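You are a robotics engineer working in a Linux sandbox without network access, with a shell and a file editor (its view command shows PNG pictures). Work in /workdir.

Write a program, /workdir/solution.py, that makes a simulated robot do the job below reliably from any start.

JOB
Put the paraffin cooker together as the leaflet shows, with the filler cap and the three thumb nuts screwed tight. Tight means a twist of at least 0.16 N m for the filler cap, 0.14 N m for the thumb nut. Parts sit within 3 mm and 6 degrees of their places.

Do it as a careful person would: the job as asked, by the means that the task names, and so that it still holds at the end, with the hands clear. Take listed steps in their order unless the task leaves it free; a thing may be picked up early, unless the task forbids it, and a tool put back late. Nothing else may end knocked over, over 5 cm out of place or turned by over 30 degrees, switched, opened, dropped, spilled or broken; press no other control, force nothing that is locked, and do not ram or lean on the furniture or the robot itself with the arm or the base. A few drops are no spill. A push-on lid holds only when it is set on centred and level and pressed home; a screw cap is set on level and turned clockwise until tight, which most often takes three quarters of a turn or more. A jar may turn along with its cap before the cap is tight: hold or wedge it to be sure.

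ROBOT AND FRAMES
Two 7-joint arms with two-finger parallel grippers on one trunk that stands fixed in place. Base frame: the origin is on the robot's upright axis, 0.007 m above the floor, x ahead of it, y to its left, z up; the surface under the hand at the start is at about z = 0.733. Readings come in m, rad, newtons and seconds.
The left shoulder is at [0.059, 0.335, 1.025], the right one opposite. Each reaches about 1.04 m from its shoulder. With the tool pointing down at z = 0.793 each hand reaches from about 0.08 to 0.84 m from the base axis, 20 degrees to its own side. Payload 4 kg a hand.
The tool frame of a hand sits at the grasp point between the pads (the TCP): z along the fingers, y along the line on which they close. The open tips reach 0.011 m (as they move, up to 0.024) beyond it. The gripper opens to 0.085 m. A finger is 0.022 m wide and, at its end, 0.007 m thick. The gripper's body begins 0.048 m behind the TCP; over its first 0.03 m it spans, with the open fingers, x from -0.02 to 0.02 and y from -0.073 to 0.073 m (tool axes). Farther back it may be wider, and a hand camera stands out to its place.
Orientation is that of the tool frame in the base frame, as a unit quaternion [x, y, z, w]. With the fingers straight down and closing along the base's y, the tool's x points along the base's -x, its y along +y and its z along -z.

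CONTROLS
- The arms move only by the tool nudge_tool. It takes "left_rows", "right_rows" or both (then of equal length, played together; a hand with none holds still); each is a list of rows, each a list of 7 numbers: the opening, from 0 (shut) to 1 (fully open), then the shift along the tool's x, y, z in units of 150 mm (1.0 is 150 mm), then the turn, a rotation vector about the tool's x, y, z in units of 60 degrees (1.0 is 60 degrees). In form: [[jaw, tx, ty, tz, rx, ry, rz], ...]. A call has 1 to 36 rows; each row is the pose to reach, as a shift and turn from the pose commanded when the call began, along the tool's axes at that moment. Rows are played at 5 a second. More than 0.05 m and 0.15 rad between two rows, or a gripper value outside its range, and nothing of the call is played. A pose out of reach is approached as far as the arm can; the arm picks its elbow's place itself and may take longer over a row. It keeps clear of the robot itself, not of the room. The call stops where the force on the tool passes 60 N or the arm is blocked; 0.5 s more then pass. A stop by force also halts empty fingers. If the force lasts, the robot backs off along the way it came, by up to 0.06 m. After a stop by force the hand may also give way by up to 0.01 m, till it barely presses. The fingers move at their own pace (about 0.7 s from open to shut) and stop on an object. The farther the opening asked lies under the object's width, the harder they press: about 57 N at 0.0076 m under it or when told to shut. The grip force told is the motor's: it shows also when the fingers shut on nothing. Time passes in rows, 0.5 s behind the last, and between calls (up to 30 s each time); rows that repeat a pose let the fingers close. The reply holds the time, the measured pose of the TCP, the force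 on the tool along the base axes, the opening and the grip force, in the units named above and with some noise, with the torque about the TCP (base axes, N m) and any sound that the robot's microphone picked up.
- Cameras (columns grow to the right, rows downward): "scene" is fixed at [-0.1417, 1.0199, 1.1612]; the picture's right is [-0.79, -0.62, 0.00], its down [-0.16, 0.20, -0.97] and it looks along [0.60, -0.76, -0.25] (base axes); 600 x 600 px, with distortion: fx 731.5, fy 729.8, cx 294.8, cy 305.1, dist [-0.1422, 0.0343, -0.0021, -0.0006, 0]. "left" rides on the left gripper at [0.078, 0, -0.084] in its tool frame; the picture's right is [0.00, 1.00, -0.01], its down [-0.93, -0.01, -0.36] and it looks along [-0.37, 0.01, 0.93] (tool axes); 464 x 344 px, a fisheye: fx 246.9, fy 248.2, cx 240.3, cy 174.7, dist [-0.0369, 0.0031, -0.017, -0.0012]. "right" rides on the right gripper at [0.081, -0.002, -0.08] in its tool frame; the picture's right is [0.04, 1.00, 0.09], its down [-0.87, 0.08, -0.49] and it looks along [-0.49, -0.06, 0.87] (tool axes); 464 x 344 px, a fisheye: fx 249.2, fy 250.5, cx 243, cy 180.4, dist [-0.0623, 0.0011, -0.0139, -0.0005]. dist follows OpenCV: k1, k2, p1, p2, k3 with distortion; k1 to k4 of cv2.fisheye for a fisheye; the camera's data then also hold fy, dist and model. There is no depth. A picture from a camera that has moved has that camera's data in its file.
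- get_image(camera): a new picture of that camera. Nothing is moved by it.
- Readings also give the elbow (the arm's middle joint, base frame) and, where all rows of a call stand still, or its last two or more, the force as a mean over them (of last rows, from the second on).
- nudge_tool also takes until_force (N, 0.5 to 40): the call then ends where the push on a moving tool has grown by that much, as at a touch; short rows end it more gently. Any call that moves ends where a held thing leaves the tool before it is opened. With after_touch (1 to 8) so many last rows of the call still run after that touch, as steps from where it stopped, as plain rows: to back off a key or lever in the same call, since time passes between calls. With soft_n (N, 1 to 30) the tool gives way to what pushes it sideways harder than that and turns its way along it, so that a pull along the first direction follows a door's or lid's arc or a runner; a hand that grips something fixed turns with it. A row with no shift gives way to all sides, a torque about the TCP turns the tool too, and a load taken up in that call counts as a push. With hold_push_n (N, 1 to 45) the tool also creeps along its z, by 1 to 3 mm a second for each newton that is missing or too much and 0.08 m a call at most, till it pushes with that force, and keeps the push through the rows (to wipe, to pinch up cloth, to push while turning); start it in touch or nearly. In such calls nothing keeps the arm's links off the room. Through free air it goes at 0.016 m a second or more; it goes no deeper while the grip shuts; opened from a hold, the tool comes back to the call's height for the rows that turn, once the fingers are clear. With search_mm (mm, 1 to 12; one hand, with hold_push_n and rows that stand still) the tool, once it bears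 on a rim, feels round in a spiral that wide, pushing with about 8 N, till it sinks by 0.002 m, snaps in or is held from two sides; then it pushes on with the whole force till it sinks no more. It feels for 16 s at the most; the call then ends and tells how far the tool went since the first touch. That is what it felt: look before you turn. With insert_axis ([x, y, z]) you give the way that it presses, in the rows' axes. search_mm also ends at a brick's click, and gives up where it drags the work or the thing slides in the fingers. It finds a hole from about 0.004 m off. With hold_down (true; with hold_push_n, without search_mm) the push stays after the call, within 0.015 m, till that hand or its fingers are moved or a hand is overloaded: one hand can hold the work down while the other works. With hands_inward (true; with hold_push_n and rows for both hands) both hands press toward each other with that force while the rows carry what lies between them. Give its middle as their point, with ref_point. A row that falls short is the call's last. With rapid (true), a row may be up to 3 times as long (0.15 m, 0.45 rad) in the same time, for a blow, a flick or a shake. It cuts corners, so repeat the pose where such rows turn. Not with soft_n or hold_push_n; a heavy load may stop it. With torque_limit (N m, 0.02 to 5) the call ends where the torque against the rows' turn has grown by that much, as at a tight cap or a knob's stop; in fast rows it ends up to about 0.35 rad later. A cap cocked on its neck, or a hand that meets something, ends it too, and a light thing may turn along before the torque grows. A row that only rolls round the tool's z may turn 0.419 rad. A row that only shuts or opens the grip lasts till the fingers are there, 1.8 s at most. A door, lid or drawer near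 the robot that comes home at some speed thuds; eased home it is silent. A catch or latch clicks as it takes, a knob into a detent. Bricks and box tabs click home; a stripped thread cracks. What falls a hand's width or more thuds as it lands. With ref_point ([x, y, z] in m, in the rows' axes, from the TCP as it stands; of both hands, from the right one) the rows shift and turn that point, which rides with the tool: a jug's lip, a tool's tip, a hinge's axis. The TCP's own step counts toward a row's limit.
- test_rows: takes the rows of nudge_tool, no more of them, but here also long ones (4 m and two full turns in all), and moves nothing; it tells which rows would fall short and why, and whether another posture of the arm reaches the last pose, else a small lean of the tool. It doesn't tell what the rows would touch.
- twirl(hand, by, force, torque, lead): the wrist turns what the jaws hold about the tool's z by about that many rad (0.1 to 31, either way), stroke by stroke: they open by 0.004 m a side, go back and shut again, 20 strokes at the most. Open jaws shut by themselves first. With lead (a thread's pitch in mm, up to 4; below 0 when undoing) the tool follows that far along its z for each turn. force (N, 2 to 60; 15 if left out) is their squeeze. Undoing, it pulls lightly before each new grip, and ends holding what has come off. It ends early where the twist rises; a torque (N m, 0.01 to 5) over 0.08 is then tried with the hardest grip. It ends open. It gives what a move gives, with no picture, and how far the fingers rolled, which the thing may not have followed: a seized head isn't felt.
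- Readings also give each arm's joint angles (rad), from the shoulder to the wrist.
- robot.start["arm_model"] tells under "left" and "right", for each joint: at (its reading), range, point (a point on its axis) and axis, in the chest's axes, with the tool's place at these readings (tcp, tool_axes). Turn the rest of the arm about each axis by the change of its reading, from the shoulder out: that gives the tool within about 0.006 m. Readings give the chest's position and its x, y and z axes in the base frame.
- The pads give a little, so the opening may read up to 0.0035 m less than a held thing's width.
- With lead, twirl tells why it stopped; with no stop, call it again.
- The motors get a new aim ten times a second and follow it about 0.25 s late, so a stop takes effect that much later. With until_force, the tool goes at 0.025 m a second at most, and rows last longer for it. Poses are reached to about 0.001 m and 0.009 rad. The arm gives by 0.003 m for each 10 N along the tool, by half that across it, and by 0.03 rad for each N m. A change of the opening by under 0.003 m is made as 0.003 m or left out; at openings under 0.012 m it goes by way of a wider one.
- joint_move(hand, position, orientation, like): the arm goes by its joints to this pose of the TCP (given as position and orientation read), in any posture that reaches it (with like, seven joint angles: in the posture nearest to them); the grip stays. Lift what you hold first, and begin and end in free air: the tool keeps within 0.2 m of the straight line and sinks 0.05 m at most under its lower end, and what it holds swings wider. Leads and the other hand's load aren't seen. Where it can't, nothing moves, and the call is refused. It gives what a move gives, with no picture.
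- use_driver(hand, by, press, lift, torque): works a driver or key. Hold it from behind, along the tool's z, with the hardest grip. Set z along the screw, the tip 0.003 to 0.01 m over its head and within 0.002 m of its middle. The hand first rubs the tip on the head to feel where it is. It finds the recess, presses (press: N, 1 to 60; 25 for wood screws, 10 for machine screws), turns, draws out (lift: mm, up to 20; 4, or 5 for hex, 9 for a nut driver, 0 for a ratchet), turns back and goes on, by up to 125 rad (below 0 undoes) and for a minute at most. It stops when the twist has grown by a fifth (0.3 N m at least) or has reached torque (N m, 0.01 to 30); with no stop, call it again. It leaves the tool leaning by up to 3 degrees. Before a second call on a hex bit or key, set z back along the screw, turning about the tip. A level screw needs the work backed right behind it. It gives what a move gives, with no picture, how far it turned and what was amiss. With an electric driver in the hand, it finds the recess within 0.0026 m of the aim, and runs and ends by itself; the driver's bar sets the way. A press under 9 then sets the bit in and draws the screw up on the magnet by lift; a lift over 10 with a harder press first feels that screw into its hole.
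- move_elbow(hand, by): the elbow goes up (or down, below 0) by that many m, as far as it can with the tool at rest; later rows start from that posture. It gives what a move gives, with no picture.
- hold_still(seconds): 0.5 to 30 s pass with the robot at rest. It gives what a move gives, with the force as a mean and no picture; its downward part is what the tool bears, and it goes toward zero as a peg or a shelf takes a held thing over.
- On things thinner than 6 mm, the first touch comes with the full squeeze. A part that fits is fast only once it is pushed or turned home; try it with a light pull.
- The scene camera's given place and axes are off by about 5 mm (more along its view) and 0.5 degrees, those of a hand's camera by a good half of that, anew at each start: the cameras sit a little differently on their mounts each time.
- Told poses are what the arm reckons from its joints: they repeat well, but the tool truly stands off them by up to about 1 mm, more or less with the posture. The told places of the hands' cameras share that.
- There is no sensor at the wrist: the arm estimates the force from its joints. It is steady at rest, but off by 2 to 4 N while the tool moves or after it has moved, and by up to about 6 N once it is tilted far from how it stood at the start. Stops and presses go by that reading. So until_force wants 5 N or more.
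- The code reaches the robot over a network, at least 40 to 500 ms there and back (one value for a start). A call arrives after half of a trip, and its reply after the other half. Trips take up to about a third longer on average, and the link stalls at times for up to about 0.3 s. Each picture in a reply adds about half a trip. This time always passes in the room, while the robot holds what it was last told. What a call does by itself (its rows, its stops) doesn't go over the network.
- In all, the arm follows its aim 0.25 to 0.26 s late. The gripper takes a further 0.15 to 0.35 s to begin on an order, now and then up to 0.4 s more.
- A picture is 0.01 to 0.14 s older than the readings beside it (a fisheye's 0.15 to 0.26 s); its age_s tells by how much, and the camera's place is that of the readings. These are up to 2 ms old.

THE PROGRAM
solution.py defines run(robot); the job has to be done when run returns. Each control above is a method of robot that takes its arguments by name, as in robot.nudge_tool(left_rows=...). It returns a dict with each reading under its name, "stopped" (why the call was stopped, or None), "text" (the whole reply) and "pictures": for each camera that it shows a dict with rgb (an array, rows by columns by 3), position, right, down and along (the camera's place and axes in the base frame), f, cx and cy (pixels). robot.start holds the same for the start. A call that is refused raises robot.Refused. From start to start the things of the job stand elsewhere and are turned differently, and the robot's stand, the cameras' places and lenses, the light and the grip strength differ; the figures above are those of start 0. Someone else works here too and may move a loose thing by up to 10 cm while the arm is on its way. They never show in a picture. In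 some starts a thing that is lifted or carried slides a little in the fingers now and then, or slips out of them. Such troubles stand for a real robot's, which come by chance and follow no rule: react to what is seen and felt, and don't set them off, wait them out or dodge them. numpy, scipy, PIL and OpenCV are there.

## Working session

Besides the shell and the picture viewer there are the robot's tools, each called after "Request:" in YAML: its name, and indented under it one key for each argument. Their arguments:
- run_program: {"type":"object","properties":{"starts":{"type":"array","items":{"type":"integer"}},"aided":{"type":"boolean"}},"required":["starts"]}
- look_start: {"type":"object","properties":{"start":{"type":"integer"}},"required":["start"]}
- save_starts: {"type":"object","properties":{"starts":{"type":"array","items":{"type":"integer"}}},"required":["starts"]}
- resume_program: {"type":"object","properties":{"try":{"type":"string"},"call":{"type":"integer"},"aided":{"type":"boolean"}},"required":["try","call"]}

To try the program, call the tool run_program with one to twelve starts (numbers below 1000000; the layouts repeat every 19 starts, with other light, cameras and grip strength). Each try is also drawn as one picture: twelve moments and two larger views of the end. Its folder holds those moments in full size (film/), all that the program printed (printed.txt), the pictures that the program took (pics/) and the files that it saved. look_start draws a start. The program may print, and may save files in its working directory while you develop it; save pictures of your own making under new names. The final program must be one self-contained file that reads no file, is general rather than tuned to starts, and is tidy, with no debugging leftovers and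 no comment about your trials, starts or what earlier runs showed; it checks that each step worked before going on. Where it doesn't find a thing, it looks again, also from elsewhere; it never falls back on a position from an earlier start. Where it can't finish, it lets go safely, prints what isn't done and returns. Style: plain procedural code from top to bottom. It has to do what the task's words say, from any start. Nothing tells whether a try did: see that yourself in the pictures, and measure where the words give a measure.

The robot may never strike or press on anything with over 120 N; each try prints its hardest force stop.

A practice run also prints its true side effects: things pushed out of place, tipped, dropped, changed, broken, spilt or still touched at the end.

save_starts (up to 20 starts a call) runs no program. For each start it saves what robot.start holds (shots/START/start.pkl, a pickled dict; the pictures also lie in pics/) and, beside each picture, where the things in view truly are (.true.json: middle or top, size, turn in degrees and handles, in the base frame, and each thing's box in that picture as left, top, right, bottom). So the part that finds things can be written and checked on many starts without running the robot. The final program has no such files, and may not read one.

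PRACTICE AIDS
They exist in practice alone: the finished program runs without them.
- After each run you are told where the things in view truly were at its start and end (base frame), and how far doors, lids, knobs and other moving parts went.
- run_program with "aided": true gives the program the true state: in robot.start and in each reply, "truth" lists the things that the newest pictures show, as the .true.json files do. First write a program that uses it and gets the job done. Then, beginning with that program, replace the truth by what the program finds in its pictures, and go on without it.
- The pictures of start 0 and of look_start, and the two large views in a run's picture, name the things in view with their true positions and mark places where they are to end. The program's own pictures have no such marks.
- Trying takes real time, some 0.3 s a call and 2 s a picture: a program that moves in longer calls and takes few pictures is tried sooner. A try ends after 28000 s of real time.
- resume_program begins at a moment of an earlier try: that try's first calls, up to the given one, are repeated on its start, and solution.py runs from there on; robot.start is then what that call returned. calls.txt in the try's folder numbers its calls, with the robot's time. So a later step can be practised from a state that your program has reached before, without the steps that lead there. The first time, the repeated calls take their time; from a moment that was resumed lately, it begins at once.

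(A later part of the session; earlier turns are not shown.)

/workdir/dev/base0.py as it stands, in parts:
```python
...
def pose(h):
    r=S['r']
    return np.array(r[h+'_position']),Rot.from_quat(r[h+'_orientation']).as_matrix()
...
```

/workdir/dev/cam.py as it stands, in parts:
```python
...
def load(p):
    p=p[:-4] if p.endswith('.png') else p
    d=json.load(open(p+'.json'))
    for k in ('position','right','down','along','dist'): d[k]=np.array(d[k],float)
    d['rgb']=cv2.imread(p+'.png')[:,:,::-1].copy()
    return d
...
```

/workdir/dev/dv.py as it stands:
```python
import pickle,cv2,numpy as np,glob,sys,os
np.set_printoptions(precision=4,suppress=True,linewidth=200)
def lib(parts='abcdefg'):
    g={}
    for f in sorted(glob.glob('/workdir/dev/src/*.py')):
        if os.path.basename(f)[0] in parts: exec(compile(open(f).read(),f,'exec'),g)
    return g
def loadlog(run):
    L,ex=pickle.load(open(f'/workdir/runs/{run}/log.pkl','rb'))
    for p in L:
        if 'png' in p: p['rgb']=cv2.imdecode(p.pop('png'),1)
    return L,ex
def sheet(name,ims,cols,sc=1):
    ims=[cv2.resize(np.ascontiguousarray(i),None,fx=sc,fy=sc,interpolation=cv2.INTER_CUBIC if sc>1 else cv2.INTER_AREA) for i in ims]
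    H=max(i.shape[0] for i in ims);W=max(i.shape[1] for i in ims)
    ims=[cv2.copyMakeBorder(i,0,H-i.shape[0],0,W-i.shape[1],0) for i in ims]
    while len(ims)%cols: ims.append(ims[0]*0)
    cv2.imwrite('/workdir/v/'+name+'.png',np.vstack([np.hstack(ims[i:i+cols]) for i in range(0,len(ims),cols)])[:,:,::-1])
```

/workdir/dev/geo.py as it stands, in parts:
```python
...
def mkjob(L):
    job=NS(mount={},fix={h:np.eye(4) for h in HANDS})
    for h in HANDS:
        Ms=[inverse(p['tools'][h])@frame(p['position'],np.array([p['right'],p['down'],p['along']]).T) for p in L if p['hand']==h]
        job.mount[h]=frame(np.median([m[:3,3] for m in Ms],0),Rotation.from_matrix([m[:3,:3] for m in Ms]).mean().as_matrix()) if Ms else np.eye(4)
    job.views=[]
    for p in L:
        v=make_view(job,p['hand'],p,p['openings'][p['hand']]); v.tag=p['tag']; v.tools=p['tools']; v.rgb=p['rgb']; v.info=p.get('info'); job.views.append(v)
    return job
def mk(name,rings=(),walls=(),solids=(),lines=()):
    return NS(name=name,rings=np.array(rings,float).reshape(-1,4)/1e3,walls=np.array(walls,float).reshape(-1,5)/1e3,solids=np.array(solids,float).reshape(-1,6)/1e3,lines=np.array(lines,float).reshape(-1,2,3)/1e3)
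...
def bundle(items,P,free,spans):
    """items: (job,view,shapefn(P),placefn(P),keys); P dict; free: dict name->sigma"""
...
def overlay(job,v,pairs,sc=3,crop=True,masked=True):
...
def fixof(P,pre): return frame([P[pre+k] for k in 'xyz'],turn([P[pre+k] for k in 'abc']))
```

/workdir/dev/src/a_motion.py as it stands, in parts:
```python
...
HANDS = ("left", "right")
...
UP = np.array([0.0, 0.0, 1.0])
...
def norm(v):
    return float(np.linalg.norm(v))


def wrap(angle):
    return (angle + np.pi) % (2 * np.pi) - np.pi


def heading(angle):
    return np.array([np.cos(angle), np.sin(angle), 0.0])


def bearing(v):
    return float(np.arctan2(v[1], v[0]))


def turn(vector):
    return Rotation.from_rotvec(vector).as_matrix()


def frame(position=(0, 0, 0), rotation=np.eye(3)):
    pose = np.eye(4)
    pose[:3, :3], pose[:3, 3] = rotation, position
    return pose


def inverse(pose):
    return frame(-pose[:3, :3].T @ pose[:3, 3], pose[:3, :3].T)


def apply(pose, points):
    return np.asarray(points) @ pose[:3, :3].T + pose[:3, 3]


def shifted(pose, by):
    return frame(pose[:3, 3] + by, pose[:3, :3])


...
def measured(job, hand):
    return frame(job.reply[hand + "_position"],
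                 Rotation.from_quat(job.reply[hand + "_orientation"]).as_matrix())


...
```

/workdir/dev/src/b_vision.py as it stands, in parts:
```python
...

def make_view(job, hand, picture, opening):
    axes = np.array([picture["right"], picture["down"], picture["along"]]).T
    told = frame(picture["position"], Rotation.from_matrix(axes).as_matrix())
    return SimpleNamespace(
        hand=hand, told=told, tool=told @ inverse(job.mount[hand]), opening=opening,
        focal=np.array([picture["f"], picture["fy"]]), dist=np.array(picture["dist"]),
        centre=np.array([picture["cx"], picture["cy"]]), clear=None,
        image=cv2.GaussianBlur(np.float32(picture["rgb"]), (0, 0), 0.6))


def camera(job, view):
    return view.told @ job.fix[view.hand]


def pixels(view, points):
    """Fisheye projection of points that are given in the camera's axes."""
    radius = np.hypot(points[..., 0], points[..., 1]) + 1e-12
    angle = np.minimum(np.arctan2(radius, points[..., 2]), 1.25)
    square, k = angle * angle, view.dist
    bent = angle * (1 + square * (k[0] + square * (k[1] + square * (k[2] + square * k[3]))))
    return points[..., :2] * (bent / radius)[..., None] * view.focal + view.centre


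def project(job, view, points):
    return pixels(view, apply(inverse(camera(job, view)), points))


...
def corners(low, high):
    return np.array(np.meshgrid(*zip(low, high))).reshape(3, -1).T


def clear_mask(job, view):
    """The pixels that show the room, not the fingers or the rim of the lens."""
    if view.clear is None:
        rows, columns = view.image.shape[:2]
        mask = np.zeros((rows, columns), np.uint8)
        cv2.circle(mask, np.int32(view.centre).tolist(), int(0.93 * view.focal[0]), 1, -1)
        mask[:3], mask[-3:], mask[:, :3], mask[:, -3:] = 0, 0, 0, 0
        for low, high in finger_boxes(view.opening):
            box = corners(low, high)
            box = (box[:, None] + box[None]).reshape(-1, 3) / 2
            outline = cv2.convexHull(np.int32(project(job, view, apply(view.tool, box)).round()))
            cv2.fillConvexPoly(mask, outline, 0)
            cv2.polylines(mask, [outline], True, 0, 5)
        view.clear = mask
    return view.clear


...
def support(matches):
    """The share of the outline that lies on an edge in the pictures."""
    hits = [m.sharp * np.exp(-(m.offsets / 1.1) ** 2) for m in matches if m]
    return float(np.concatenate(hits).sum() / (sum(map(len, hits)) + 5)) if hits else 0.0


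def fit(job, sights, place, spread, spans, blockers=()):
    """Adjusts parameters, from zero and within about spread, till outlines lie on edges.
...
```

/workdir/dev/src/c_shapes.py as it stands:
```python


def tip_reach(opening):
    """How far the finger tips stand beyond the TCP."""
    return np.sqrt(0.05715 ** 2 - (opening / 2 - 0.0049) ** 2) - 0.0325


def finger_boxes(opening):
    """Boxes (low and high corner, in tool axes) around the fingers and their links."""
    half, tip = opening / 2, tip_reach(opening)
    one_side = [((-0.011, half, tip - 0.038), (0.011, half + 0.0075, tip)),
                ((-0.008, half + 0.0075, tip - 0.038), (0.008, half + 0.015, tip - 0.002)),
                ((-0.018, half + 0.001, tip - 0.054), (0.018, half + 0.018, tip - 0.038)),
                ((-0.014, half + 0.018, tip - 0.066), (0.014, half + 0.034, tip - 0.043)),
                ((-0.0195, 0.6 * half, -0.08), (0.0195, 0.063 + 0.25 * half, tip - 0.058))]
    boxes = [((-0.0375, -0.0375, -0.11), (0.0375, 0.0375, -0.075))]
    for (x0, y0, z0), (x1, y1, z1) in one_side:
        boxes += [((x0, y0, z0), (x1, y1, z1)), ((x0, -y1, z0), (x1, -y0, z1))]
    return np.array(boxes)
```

View /workdir/v/a.png

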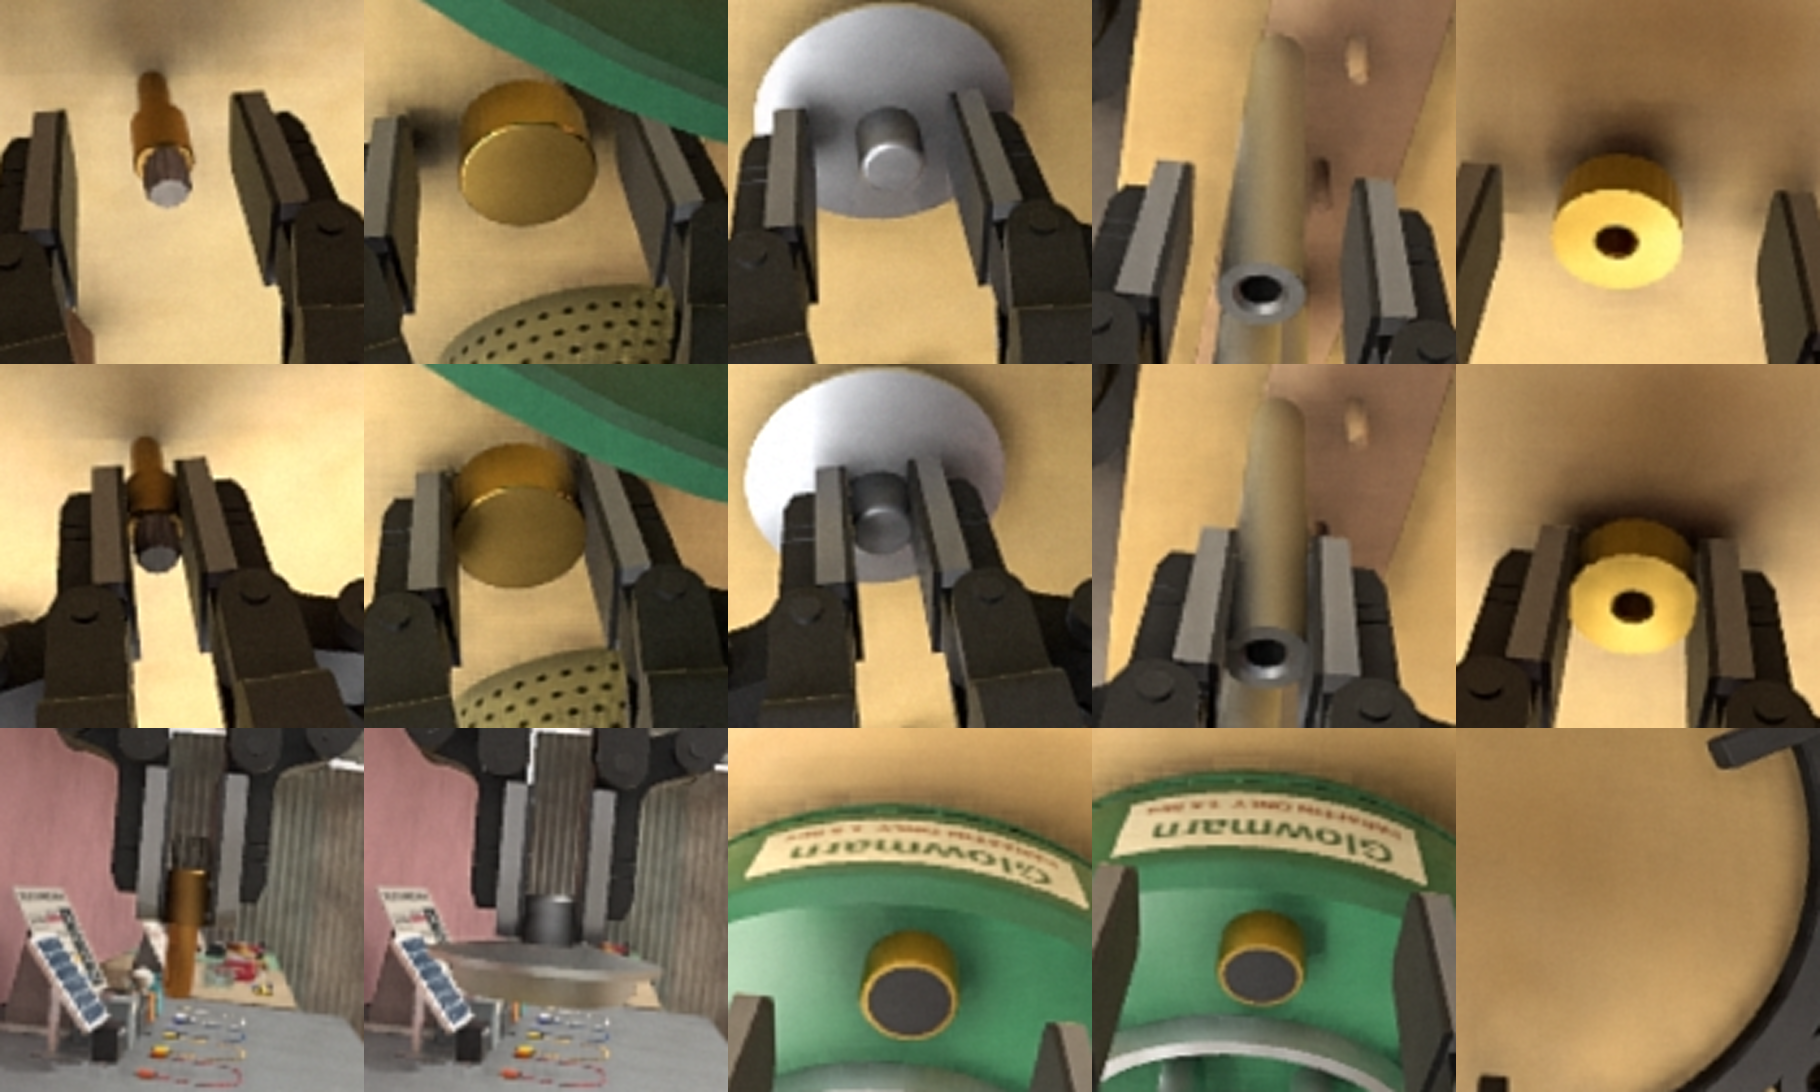

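View /workdir/v/b.png

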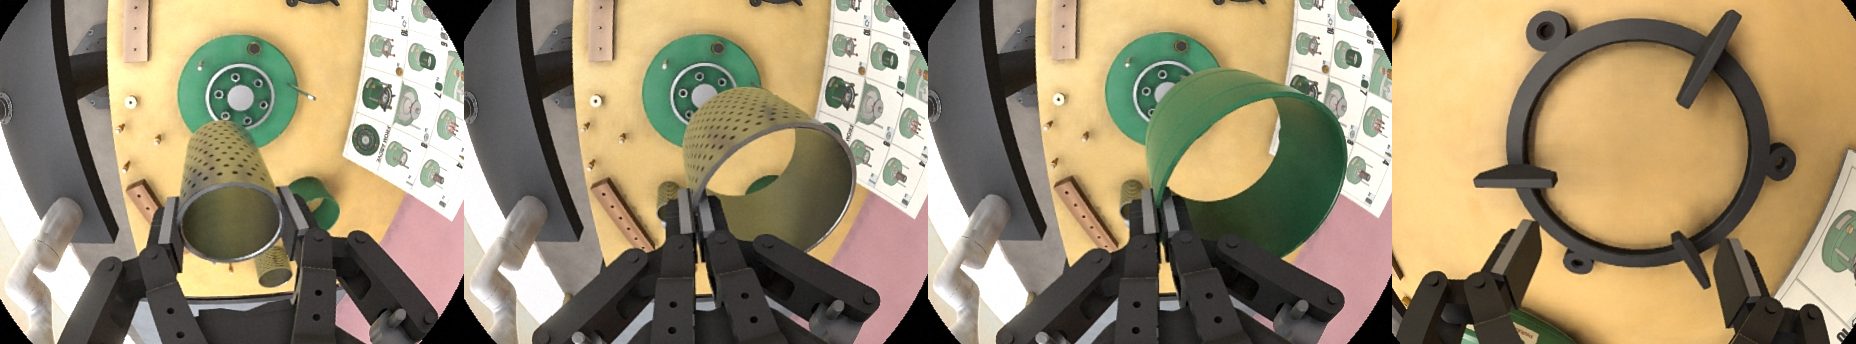

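```bash
cd /workdir/dev; cat > g2.py <<'E'
from geo import *
P1=pickle.load(open('P1.pkl','rb')); S=P1['1_s']; print(S)
L,_=loadlog('006_start1'); job=mkjob(L)
for h in HANDS: job.fix[h]=fixof(P1,'1_'+h)
def tube(P):
    o,i,H=P['o'],P['i'],P['H']
    return mk('t',[(0,0,o,H),(0,0,i,H),(0,0,o,0),(0,0,i,0)],[(0,0,o,0,H)],[(0,0,o,i,0,H)])
def cap(P):
    o,i,H=P['o'],P['i'],P['H']
    return mk('t',[(0,0,P['ot'],H),(0,0,o,0),(0,0,i,0)],[(0,0,o,0,H)],[(0,0,o,0,0,H-0.5)])
def wick(P):
    p=NS(**P)
    return mk('w',[(0,0,p.a,0),(0,0,p.b,p.zb),(0,0,p.b,p.zc),(0,0,p.c,p.H)],[(0,0,p.a,0,p.zb),(0,0,p.b,p.zb,p.zc),(0,0,p.c,p.zc,p.H)],[(0,0,p.a,0,0,p.zb),(0,0,p.b,0,p.zb,p.zc),(0,0,p.c,0,p.zc,p.H)])
def spr(P):
    p=NS(**P)
    return mk('w',[(0,0,p.a,0),(0,0,p.b,p.zb),(0,0,p.b,p.zc),(0,0,p.c,p.zk),(0,0,p.c,p.H-1)],[(0,0,p.a,0,p.zb),(0,0,p.c,p.zk,p.H-1)],[(0,0,p.a,0,0,p.zb),(0,0,p.b,0,p.zb,p.zc),(0,0,p.c,0,p.zc,p.H-1)])
def neck(P):
    p=NS(**P)
    return mk('w',[(0,0,p.o,p.H),(0,0,p.i,p.H),(0,0,p.o,60)],[(0,0,p.o,60,p.H)],[(0,0,p.o,0,60,p.H)])
def stand(P):
    p=NS(**P)
    R=[(0,0,p.o,p.H),(0,0,p.i,p.H),(0,0,p.o,0),(0,0,p.i,0)];So=[(0,0,p.o,p.i,0,p.H)];Li=[]
    for a in(0,120,240):
        x,y,_=p.c*heading(np.radians(a)); R+=[(x,y,p.lo,p.lh),(x,y,p.li,p.lh),(x,y,p.lo,0)];So.append((x,y,p.lo,p.li,0,p.lh))
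        u=heading(np.radians(a+p.fa));n=np.cross(UP,u)*p.ft
        Li+=[(u*p.f0+n*s+UP*p.fh,u*p.f1+n*s+UP*p.fh) for s in(-1,1)]+[(u*f+n+UP*p.fh,u*f-n+UP*p.fh) for f in(p.f0,p.f1)]
    return mk('s',R,[],So,Li)
Z=0.7495
v=[v for v in job.views if v.tag=='stand'][1]
def hitz(v,uv,z):
    n=cv2.fisheye.undistortPoints(np.array(uv,float).reshape(-1,1,2),np.array([[v.focal[0],0,v.centre[0]],[0,v.focal[1],v.centre[1]],[0,0,1]]),v.dist).reshape(-1,2)
    C=camera(job,v);d=np.c_[n,np.ones(len(n))]@C[:3,:3].T;return C[:3,3]+d*((z-C[2,3])/d[:,2])[:,None]
for uv,z in (([(155,31),(390,160),(186,264)],0.008),([(338,12),(290,105),(83,182),(160,183)],0.028)):
    q=hitz(v,uv,Z+z)
    if z<0.01: c=q.mean(0); y0=bearing(q[0]-c)
    print(c,[(round(norm((p-c)[:2])*1e3/S,1),round(np.degrees(wrap(bearing(p-c)-y0)),1)) for p in q])
fa=np.degrees(wrap(bearing(q[0]-c)-y0))
n=np.array([0.543,-0.066,Z])+0.087*heading(np.radians(73))
spec=dict(wick=(wick,(0.459,-0.517),dict(a=3.4,b=6.1,c=4.4,zb=17,zc=32,H=40)),cap=(cap,(0.643,-0.452),dict(o=14.1,ot=13.7,i=10.5,H=15.3)),
 spreader=(spr,(0.461,-0.392),dict(a=22,b=29.7,c=7,zb=7,zc=9,zk=13,H=25)),narrow=(tube,(0.459,-0.298),dict(o=26.5,i=24,H=81.6)),wide=(tube,(0.629,-0.561),dict(o=49,i=46.5,H=81.6)),
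 chimney=(tube,(0.706,-0.343),dict(o=61,i=58.7,H=84.3)),spacer=(tube,(0.363,0.235),dict(o=6.8,i=3.6,H=88)),nut=(tube,(0.506,0.301),dict(o=11.2,i=3.4,H=15)),
 stand=(stand,c[:2],dict(o=76,i=66,H=8,c=86.2,lo=10,li=4.5,lh=8,fa=fa,f0=45,f1=86,ft=3,fh=28)),neck=(neck,n[:2],dict(o=9.6,i=8.3,H=71)))
ims=[]
for name,(sf,xy,D) in spec.items():
    P=dict(D,x=xy[0],y=xy[1],z=Z+0.0117*(name=='spacer'),yaw=y0 if name=='stand' else 0,gx=0,gy=0,gz=0,ga=0,gb=0,gc=0); items=[]
    W=lambda P:frame([P[k] for k in 'xyz'],turn(UP*P['yaw'])*S)
    free=dict(x=.003,y=.003,z=.001,yaw=0.02 if name=='stand' else 1e-6)
    V=[v for v in job.views if v.tag in(name,name+' open')]
    for i,v in enumerate(V):
        v.k=[f'v{i}{k}' for k in 'xyz']; P.update({k:0 for k in v.k}); free.update({k:0.0002 for k in v.k})
        v.pf=lambda P,v=v:inverse(shifted(camera(job,v),[P[k] for k in v.k]))@W(P); items.append((job,v,sf,v.pf,list(P)))
    P=bundle(items,P,free,(6,4,3))
    V2=[v for v in job.views if v.tag in(name+' side',name+' under',name+' held')]
    if V2:
        sh=[v for v in job.views if v.tag==name+' shut'][0]; Gr=inverse(sh.tool)@W(P); it2=[];f2=dict(gx=.002,gy=.002,gz=.001,ga=.02,gb=.02)
        for i,v in enumerate(V2):
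            v.k=[f'w{i}{k}' for k in 'xyz']; P.update({k:0 for k in v.k}); f2.update({k:0.001 if i else 1e-5 for k in v.k})
            v.pf=lambda P,v=v:inverse(shifted(camera(job,v),[P[k] for k in v.k]))@v.tools[sh.hand]@Gr@fixof(P,'g'); it2.append((job,v,sf,v.pf,list(P)))
        P=bundle(it2,P,f2,(6,4,3)); items+=it2; free.update(f2)
    P=bundle(items,P,{**free,**{k:2 for k in D}},(4,3,2,2,1.5))
    print('>>',name,{k:round(float(P[k]),2) for k in D},np.array([P[k] for k in 'xyz']),np.round([P['g'+k]*1e3 for k in 'xyzab'],1))
    for v in (V[1],V[-1],*V2[1:2]) if name in('wick','cap','spreader','nut','neck') else (V[1],):
        im=overlay(job,v,[(sf(P),v.pf(P))],5); k=300/max(im.shape); ims.append(cv2.resize(im,None,fx=k,fy=k,interpolation=cv2.INTER_AREA))
sheet('a',ims,6)
E
python3 g2.py | grep -v "^n "
```

```text
1.018166917052309
[0.7001 0.1905 0.7575] [(np.float64(85.3), np.float64(0.0)), (np.float64(86.3), np.float64(-118.8)), (np.float64(87.3), np.float64(120.1))]
[0.7001 0.1905 0.7575] [(np.float64(88.5), np.float64(-58.3)), (np.float64(41.1), np.float64(-59.1)), (np.float64(90.3), np.float64(59.9)), (np.float64(42.4), np.float64(60.7))]
>> wick {'a': 3.51, 'b': 6.11, 'c': 3.59, 'zb': 17.42, 'zc': 30.91, 'H': 39.34} [ 0.4597 -0.5175  0.7505] [-0.7  1.3  0.3 20.3 -4.6]
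>> cap {'o': 13.94, 'ot': 13.69, 'i': 10.99, 'H': 15.26} [ 0.6435 -0.4517  0.7508] [ -1.5  -0.5  -0.8  18.6 -10.6]
>> spreader {'a': 21.59, 'b': 29.77, 'c': 6.98, 'zb': 8.01, 'zc': 9.44, 'zk': 12.08, 'H': 25.57} [ 0.462  -0.3923  0.7501] [-2.6 -0.5 -1.2 -7.6 -2.3]
>> narrow {'o': 26.57, 'i': 24.09, 'H': 81.48} [ 0.4601 -0.2976  0.7509] [-0.3  0.9 -0.2 -1.8  1.8]
>> wide {'o': 49.26, 'i': 46.55, 'H': 80.7} [ 0.6303 -0.5608  0.7523] [-0.1  2.3  1.1 -5.7 -0.9]
>> chimney {'o': 61.28, 'i': 58.98, 'H': 83.62} [ 0.7076 -0.343   0.7528] [-0.2  3.7 -0.1  7.2  0.2]
>> spacer {'o': 7.11, 'i': 4.38, 'H': 88.3} [0.3629 0.2349 0.7624] [-0.4 -0.4  0.1 -2.8  9.8]
>> nut {'o': 11.32, 'i': 3.69, 'H': 10.93} [0.5075 0.304  0.7538] [-1.  -2.6  2.5 -2.1 -6.6]
>> stand {'o': 76.27, 'i': 65.38, 'H': 7.56, 'c': 86.02, 'lo': 10.95, 'li': 4.92, 'lh': 7.33, 'fa': -60.01, 'f0': 45.05, 'f1': 86.0, 'ft': 2.6, 'fh': 27.37} [0.6994 0.1904 0.7505] [0. 0. 0. 0. 0.]
>> neck {'o': 9.75, 'i': 8.21, 'H': 72.37} [0.5686 0.0182 0.751 ] [0. 0. 0. 0. 0.]
```

View /workdir/v/a.png

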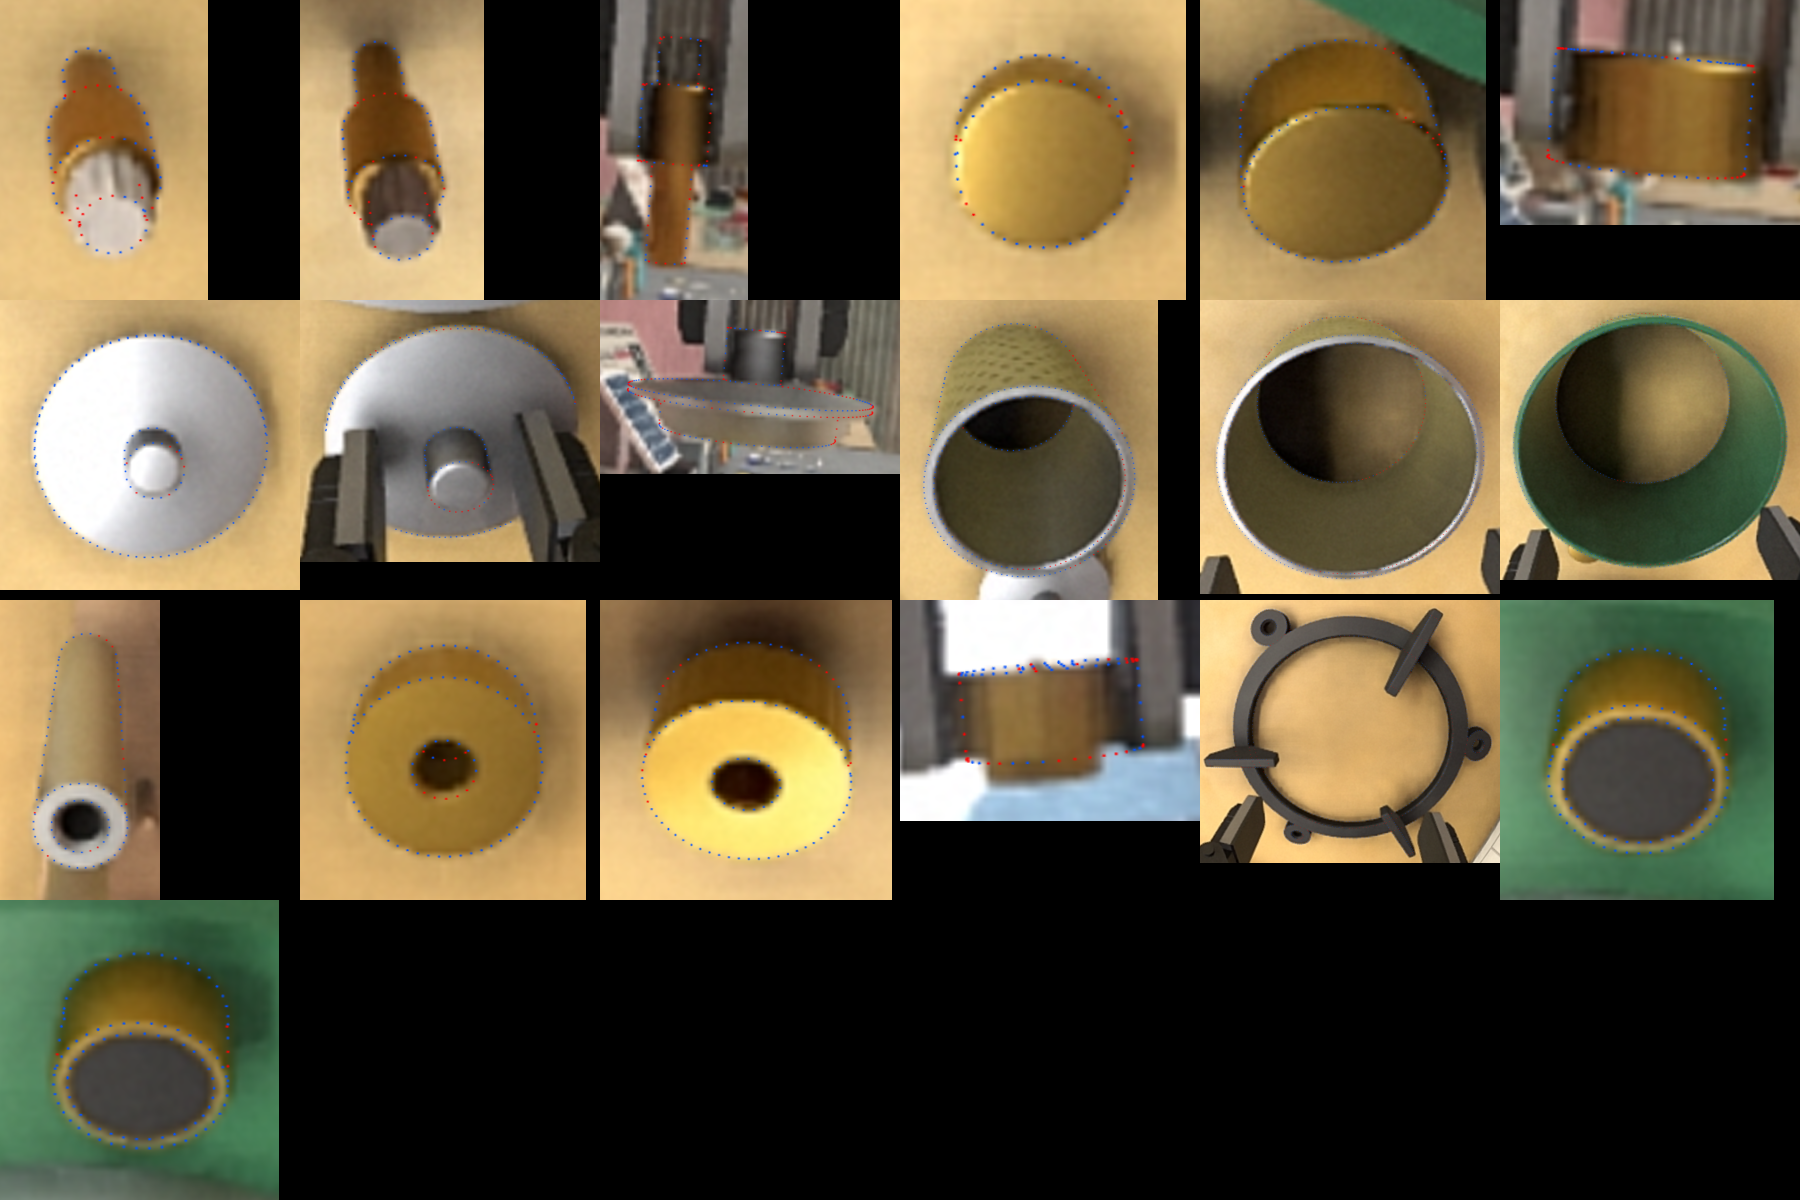

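```bash
cd /workdir/dev; python3 - <<'E'
s=open('src/b_vision.py').read()
a=s.index("def make_view(");b=s.index("def pixels(")
s=s[:a]+'''def make_view(hand, picture, read, opening):
    axes = np.array([picture["right"], picture["down"], picture["along"]]).T
    return SimpleNamespace(
        hand=hand, read=read, opening=opening, clear=None,
        told=frame(picture["position"], Rotation.from_matrix(axes).as_matrix()),
        focal=np.array([picture["f"], picture["fy"]]), dist=np.array(picture["dist"]),
        centre=np.array([picture["cx"], picture["cy"]]),
        image=cv2.GaussianBlur(np.float32(picture["rgb"]), (0, 0), 0.6))


def snapshot(job, hand):
    picture = job.robot.get_image(camera=hand)["pictures"][hand]
    return make_view(hand, picture, measured(job, hand), job.reply[hand + "_opening"])


def camera(job, view):
    return view.told @ job.fix[view.hand]


def tool_at(job, view):
    return view.told @ inverse(job.mount[view.hand])


'''+s[b:]
s=s.replace("apply(view.tool, box)","apply(tool_at(job, view), box)")
s+='''

def nudged(pose, values):
    """The pose shifted by the first three values and turned about its origin by the others."""
    return frame(pose[:3, 3] + values[:3], turn(values[3:6]) @ pose[:3, :3])


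def locate(job, views, shape, guess, spread, spans, blockers=()):
    """The shape's pose near a guess, and the matches that bear it out."""
    backs = {id(view): inverse(camera(job, view)) for view in views}
    values, matches = fit(job, [(view, shape) for view in views],
                          lambda v, view, _: backs[id(view)] @ nudged(guess, v),
                          np.maximum(spread, 1e-6), spans, blockers)
    return nudged(guess, values), matches
'''
open('src/b_vision.py','w').write(s)
s=open('geo.py').read()
s=s.replace("make_view(job,p['hand'],p,p['openings']","make_view(p['hand'],p,p['tools'][p['hand']],p['openings']")
open('geo.py','w').write(s)
s=open('src/c_shapes.py').read()
s='''

# ---------------------------------------------------------------- shapes'''+s+'''

WRIST_BOXES = np.array([((0.062, -0.022, -0.120), (0.110, 0.022, -0.073)),
                        ((0.030, -0.012, -0.135), (0.075, 0.012, -0.095)),
                        ((-0.068, -0.025, -0.130), (-0.030, 0.025, -0.072)),
                        ((-0.046, -0.046, -0.310), (0.046, 0.046, -0.100)),
                        ((0.030, -0.050, -0.175), (0.092, 0.050, -0.130))])

# Each part as a stack of tubes: outer radius, inner radius, foot and top, in mm at nominal size.
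PROFILES = {
    "cap": [(14.0, 0, 0, 15.3)],
    "wick": [(3.5, 0, 0, 17.6), (6.1, 0, 17.6, 31.1), (3.7, 0, 31.1, 39.6)],
    "narrow sleeve": [(26.5, 24.0, 0, 81.5)],
    "wide sleeve": [(49.2, 46.55, 0, 81.5)],
    "chimney": [(61.3, 58.8, 0, 84.2)],
    "spreader": [(22.0, 0, 0, 7.6), (29.7, 0, 7.6, 9.2), (6.9, 0, 12.0, 24.6)],
    "spacer": [(7.1, 3.9, 0, 88.2)],
    "nut": [(7.0, 3.6, 0, 3.6), (11.3, 3.6, 3.6, 14.7)],
}
TANK_TOP, TUBE_TOP, ROD_TOP = 60.0, 80.0, 169.2
TUBE_CIRCLE, ROD_CIRCLE, NECK_CIRCLE = 37.4, 86.25, 85.0
STAND_THICKNESS = 7.4


def around(radius, degrees):
    return [tuple(radius * heading(np.radians(d))[:2]) for d in degrees]


TUBES = around(TUBE_CIRCLE, range(30, 360, 60))
RODS = around(ROD_CIRCLE, (60, 180, 300))


def make_shape(name, size, solids=(), rings=(), walls=(), lines=()):
    unit = size / 1000
    return SimpleNamespace(name=name, solids=np.reshape(solids, (-1, 6)) * unit,
                           rings=np.reshape(rings, (-1, 4)) * unit,
                           walls=np.reshape(walls, (-1, 5)) * unit,
                           lines=np.reshape(lines, (-1, 2, 3)) * unit)


def rims(solids):
    return [(x, y, radius, z) for x, y, outer, inner, foot, top in solids
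            for radius in (outer, inner) if radius for z in (foot, top)]


def tank_shape(size):
    solids = [(0, 0, 105.2, 0, 0, 53.7), (0, 0, 100.65, 0, 53.7, TANK_TOP),
              (0, 0, 57.2, 51.9, TANK_TOP, 67.9), (0, 0, 21.95, 0, TANK_TOP, 67.9),
              (NECK_CIRCLE, 0, 9.7, 0, TANK_TOP, 72.2)]
    solids += [(x, y, 6.9, 4.05, TANK_TOP, TUBE_TOP) for x, y in TUBES]
    rings = [(x, y, radius, top) for x, y, outer, inner, _, top in solids
             for radius in (outer, inner) if radius]
    rings += [(NECK_CIRCLE, 0, 8.1, 72.2)] + [(x, y, 1.8, ROD_TOP) for x, y in RODS]
    solids += [(x, y, 2.67, 0, TANK_TOP, ROD_TOP - 1) for x, y in RODS]
    walls = [(x, y, outer, foot, top) for x, y, outer, _, foot, top in solids[4:]]
    return make_shape("tank", size, solids, rings, walls)


def stand_shape(size):
    solids = [(0, 0, 76.3, 65.4, 0, STAND_THICKNESS)]
    solids += [(x, y, 10.9, 4.8, 0, STAND_THICKNESS) for x, y in RODS]
    rings, lines = rims(solids), []
    for angle in np.radians([0, 120, 240]):
        along, across = heading(angle), 2.6 * heading(angle + np.pi / 2)
        lines += [(46 * along + side + 27.5 * UP, 86 * along + side + 27.5 * UP)
                  for side in (across, -across)]
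        solids += [(*(r * along)[:2], 2.6, 0, 7 + abs(r - 68) / 2, 27.4) for r in range(44, 90, 4)]
    return make_shape("stand", size, solids, rings, lines=lines)


def make_shapes(size):
    shapes = {"tank": tank_shape(size), "stand": stand_shape(size)}
    for kind, profile in PROFILES.items():
        solids = [(0, 0, *tube) for tube in profile]
        walls = [(0, 0, outer, foot, top) for outer, _, foot, top in profile]
        shapes[kind] = make_shape(kind, size, solids, rims(solids), walls)
    return shapes


def pads_shape(opening):
    half, tip = 500 * opening, 1000 * tip_reach(opening)
    lines = []
    for y in (-half, half):
        out = np.sign(y)
        lines += [((9.45, y + out, tip - 1.4), (9.45, y + 6.5 * out, tip - 1.4)),
                  ((10.9, y, tip - 3), (10.9, y, tip - 35))]
        if opening > 0.04:
            lines += [((8.5, y, tip), (-8.5, y, tip)), ((-10.9, y, tip - 3), (-10.9, y, tip - 35))]
    return make_shape("pads", 1.0, lines=lines)


def placed_shape(shape, pose):
    """The shape after a shift and a turn about the vertical."""
    def carried(rows, heights):
        rows = rows.copy()
        rows[:, :2] = rows[:, :2] @ pose[:2, :2].T + pose[:2, 3]
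        rows[:, -heights:] += pose[2, 3]
        return rows
    return SimpleNamespace(name=shape.name, solids=carried(shape.solids, 2), rings=carried(shape.rings, 1),
                           walls=carried(shape.walls, 2), lines=apply(pose, shape.lines))


def joined(shapes):
    return SimpleNamespace(name=shapes[0].name, **{
        key: np.concatenate([getattr(shape, key) for shape in shapes])
        for key in ("solids", "rings", "walls", "lines")})


def cooker_shape(job):
    """The tank with all that has been put on it."""
    return joined([job.shapes["tank"]] + [placed_shape(job.shapes[part.kind], part.pose)
                                          for part in job.fitted])


def height(shape):
    return shape.solids[:, 5].max()


def girth(shape):
    return (np.hypot(*shape.solids[:, :2].T) + shape.solids[:, 2]).max()


def skin(solids):
    """Points spread over the sides and tops of tubes."""
    points = [np.zeros((0, 3))]
    for x, y, outer, inner, foot, top in solids:
        circles = [(outer, z) for z in np.arange(top, foot, -0.012)]
        circles += [(radius, top) for radius in np.arange(inner, outer, 0.012)]
        for radius, z in circles:
            turns = np.linspace(0, 2 * np.pi, int(radius * 800) + 4, endpoint=False)
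            points.append(np.stack([x + radius * np.cos(turns), y + radius * np.sin(turns), z + 0 * turns], 1))
    return np.concatenate(points)
'''
open('src/c_shapes.py','w').write(s)
E
cat > g3.py <<'E'
from geo import *
import g1
P1=pickle.load(open('P1.pkl','rb')); S=P1['1_s']
L,_=loadlog('006_start1'); job=mkjob(L)
for h in HANDS: job.fix[h]=fixof(P1,'1_'+h)
sh=make_shapes(S)
V=[v for v in job.views if v.tag=='neck']
T,m=locate(job,V,sh['tank'],frame([0.543,-0.066,0.7495],turn(UP*np.radians(73))),[.003,.003,.002,0,0,.02],(4,3,2,1.5)); print(T[:3,3],support(m))
nk=make_shape('n',S,[(0,0,9.7,0,60,72.2)],[(0,0,9.7,72.2),(0,0,8.15,72.2),(0,0,9.7,60)],[(0,0,9.7,60,72.2)])
N,m=locate(job,V,nk,T@frame([0.0855*S,0,0]),[.003,.003,.0001,0,0,0],(4,3,2,1.5)); print((inverse(T)@N)[:3,3]/S*1e3,support(m))
L=pickle.load(open('../runs/004_start1/log.pkl','rb')); ims=[]
for p in [p for p in L if p['tag']=='hand'][:3]:
    r=p['reading']; v=make_view('left',p,None,0.085); To=frame(r['right_position'],Rotation.from_quat(r['right_orientation']).as_matrix())
    im=cv2.resize(p['rgb'],None,fx=3,fy=3,interpolation=cv2.INTER_CUBIC)
    for lo,hi in np.concatenate([finger_boxes(r['right_opening']),WRIST_BOXES]):
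        cv2.polylines(im,[cv2.convexHull(np.int32(project(job,v,apply(To,corners(lo,hi)))*3+1))],True,(0,255,0),1)
    ims.append(im[:600,450:1000])
sheet('a',ims,3)
E
python3 g3.py
```

```text
[ 0.5427 -0.0653  0.7502] 0.7058159067959273
[85.1793  0.0164  0.0028] 0.7736161168236462
```

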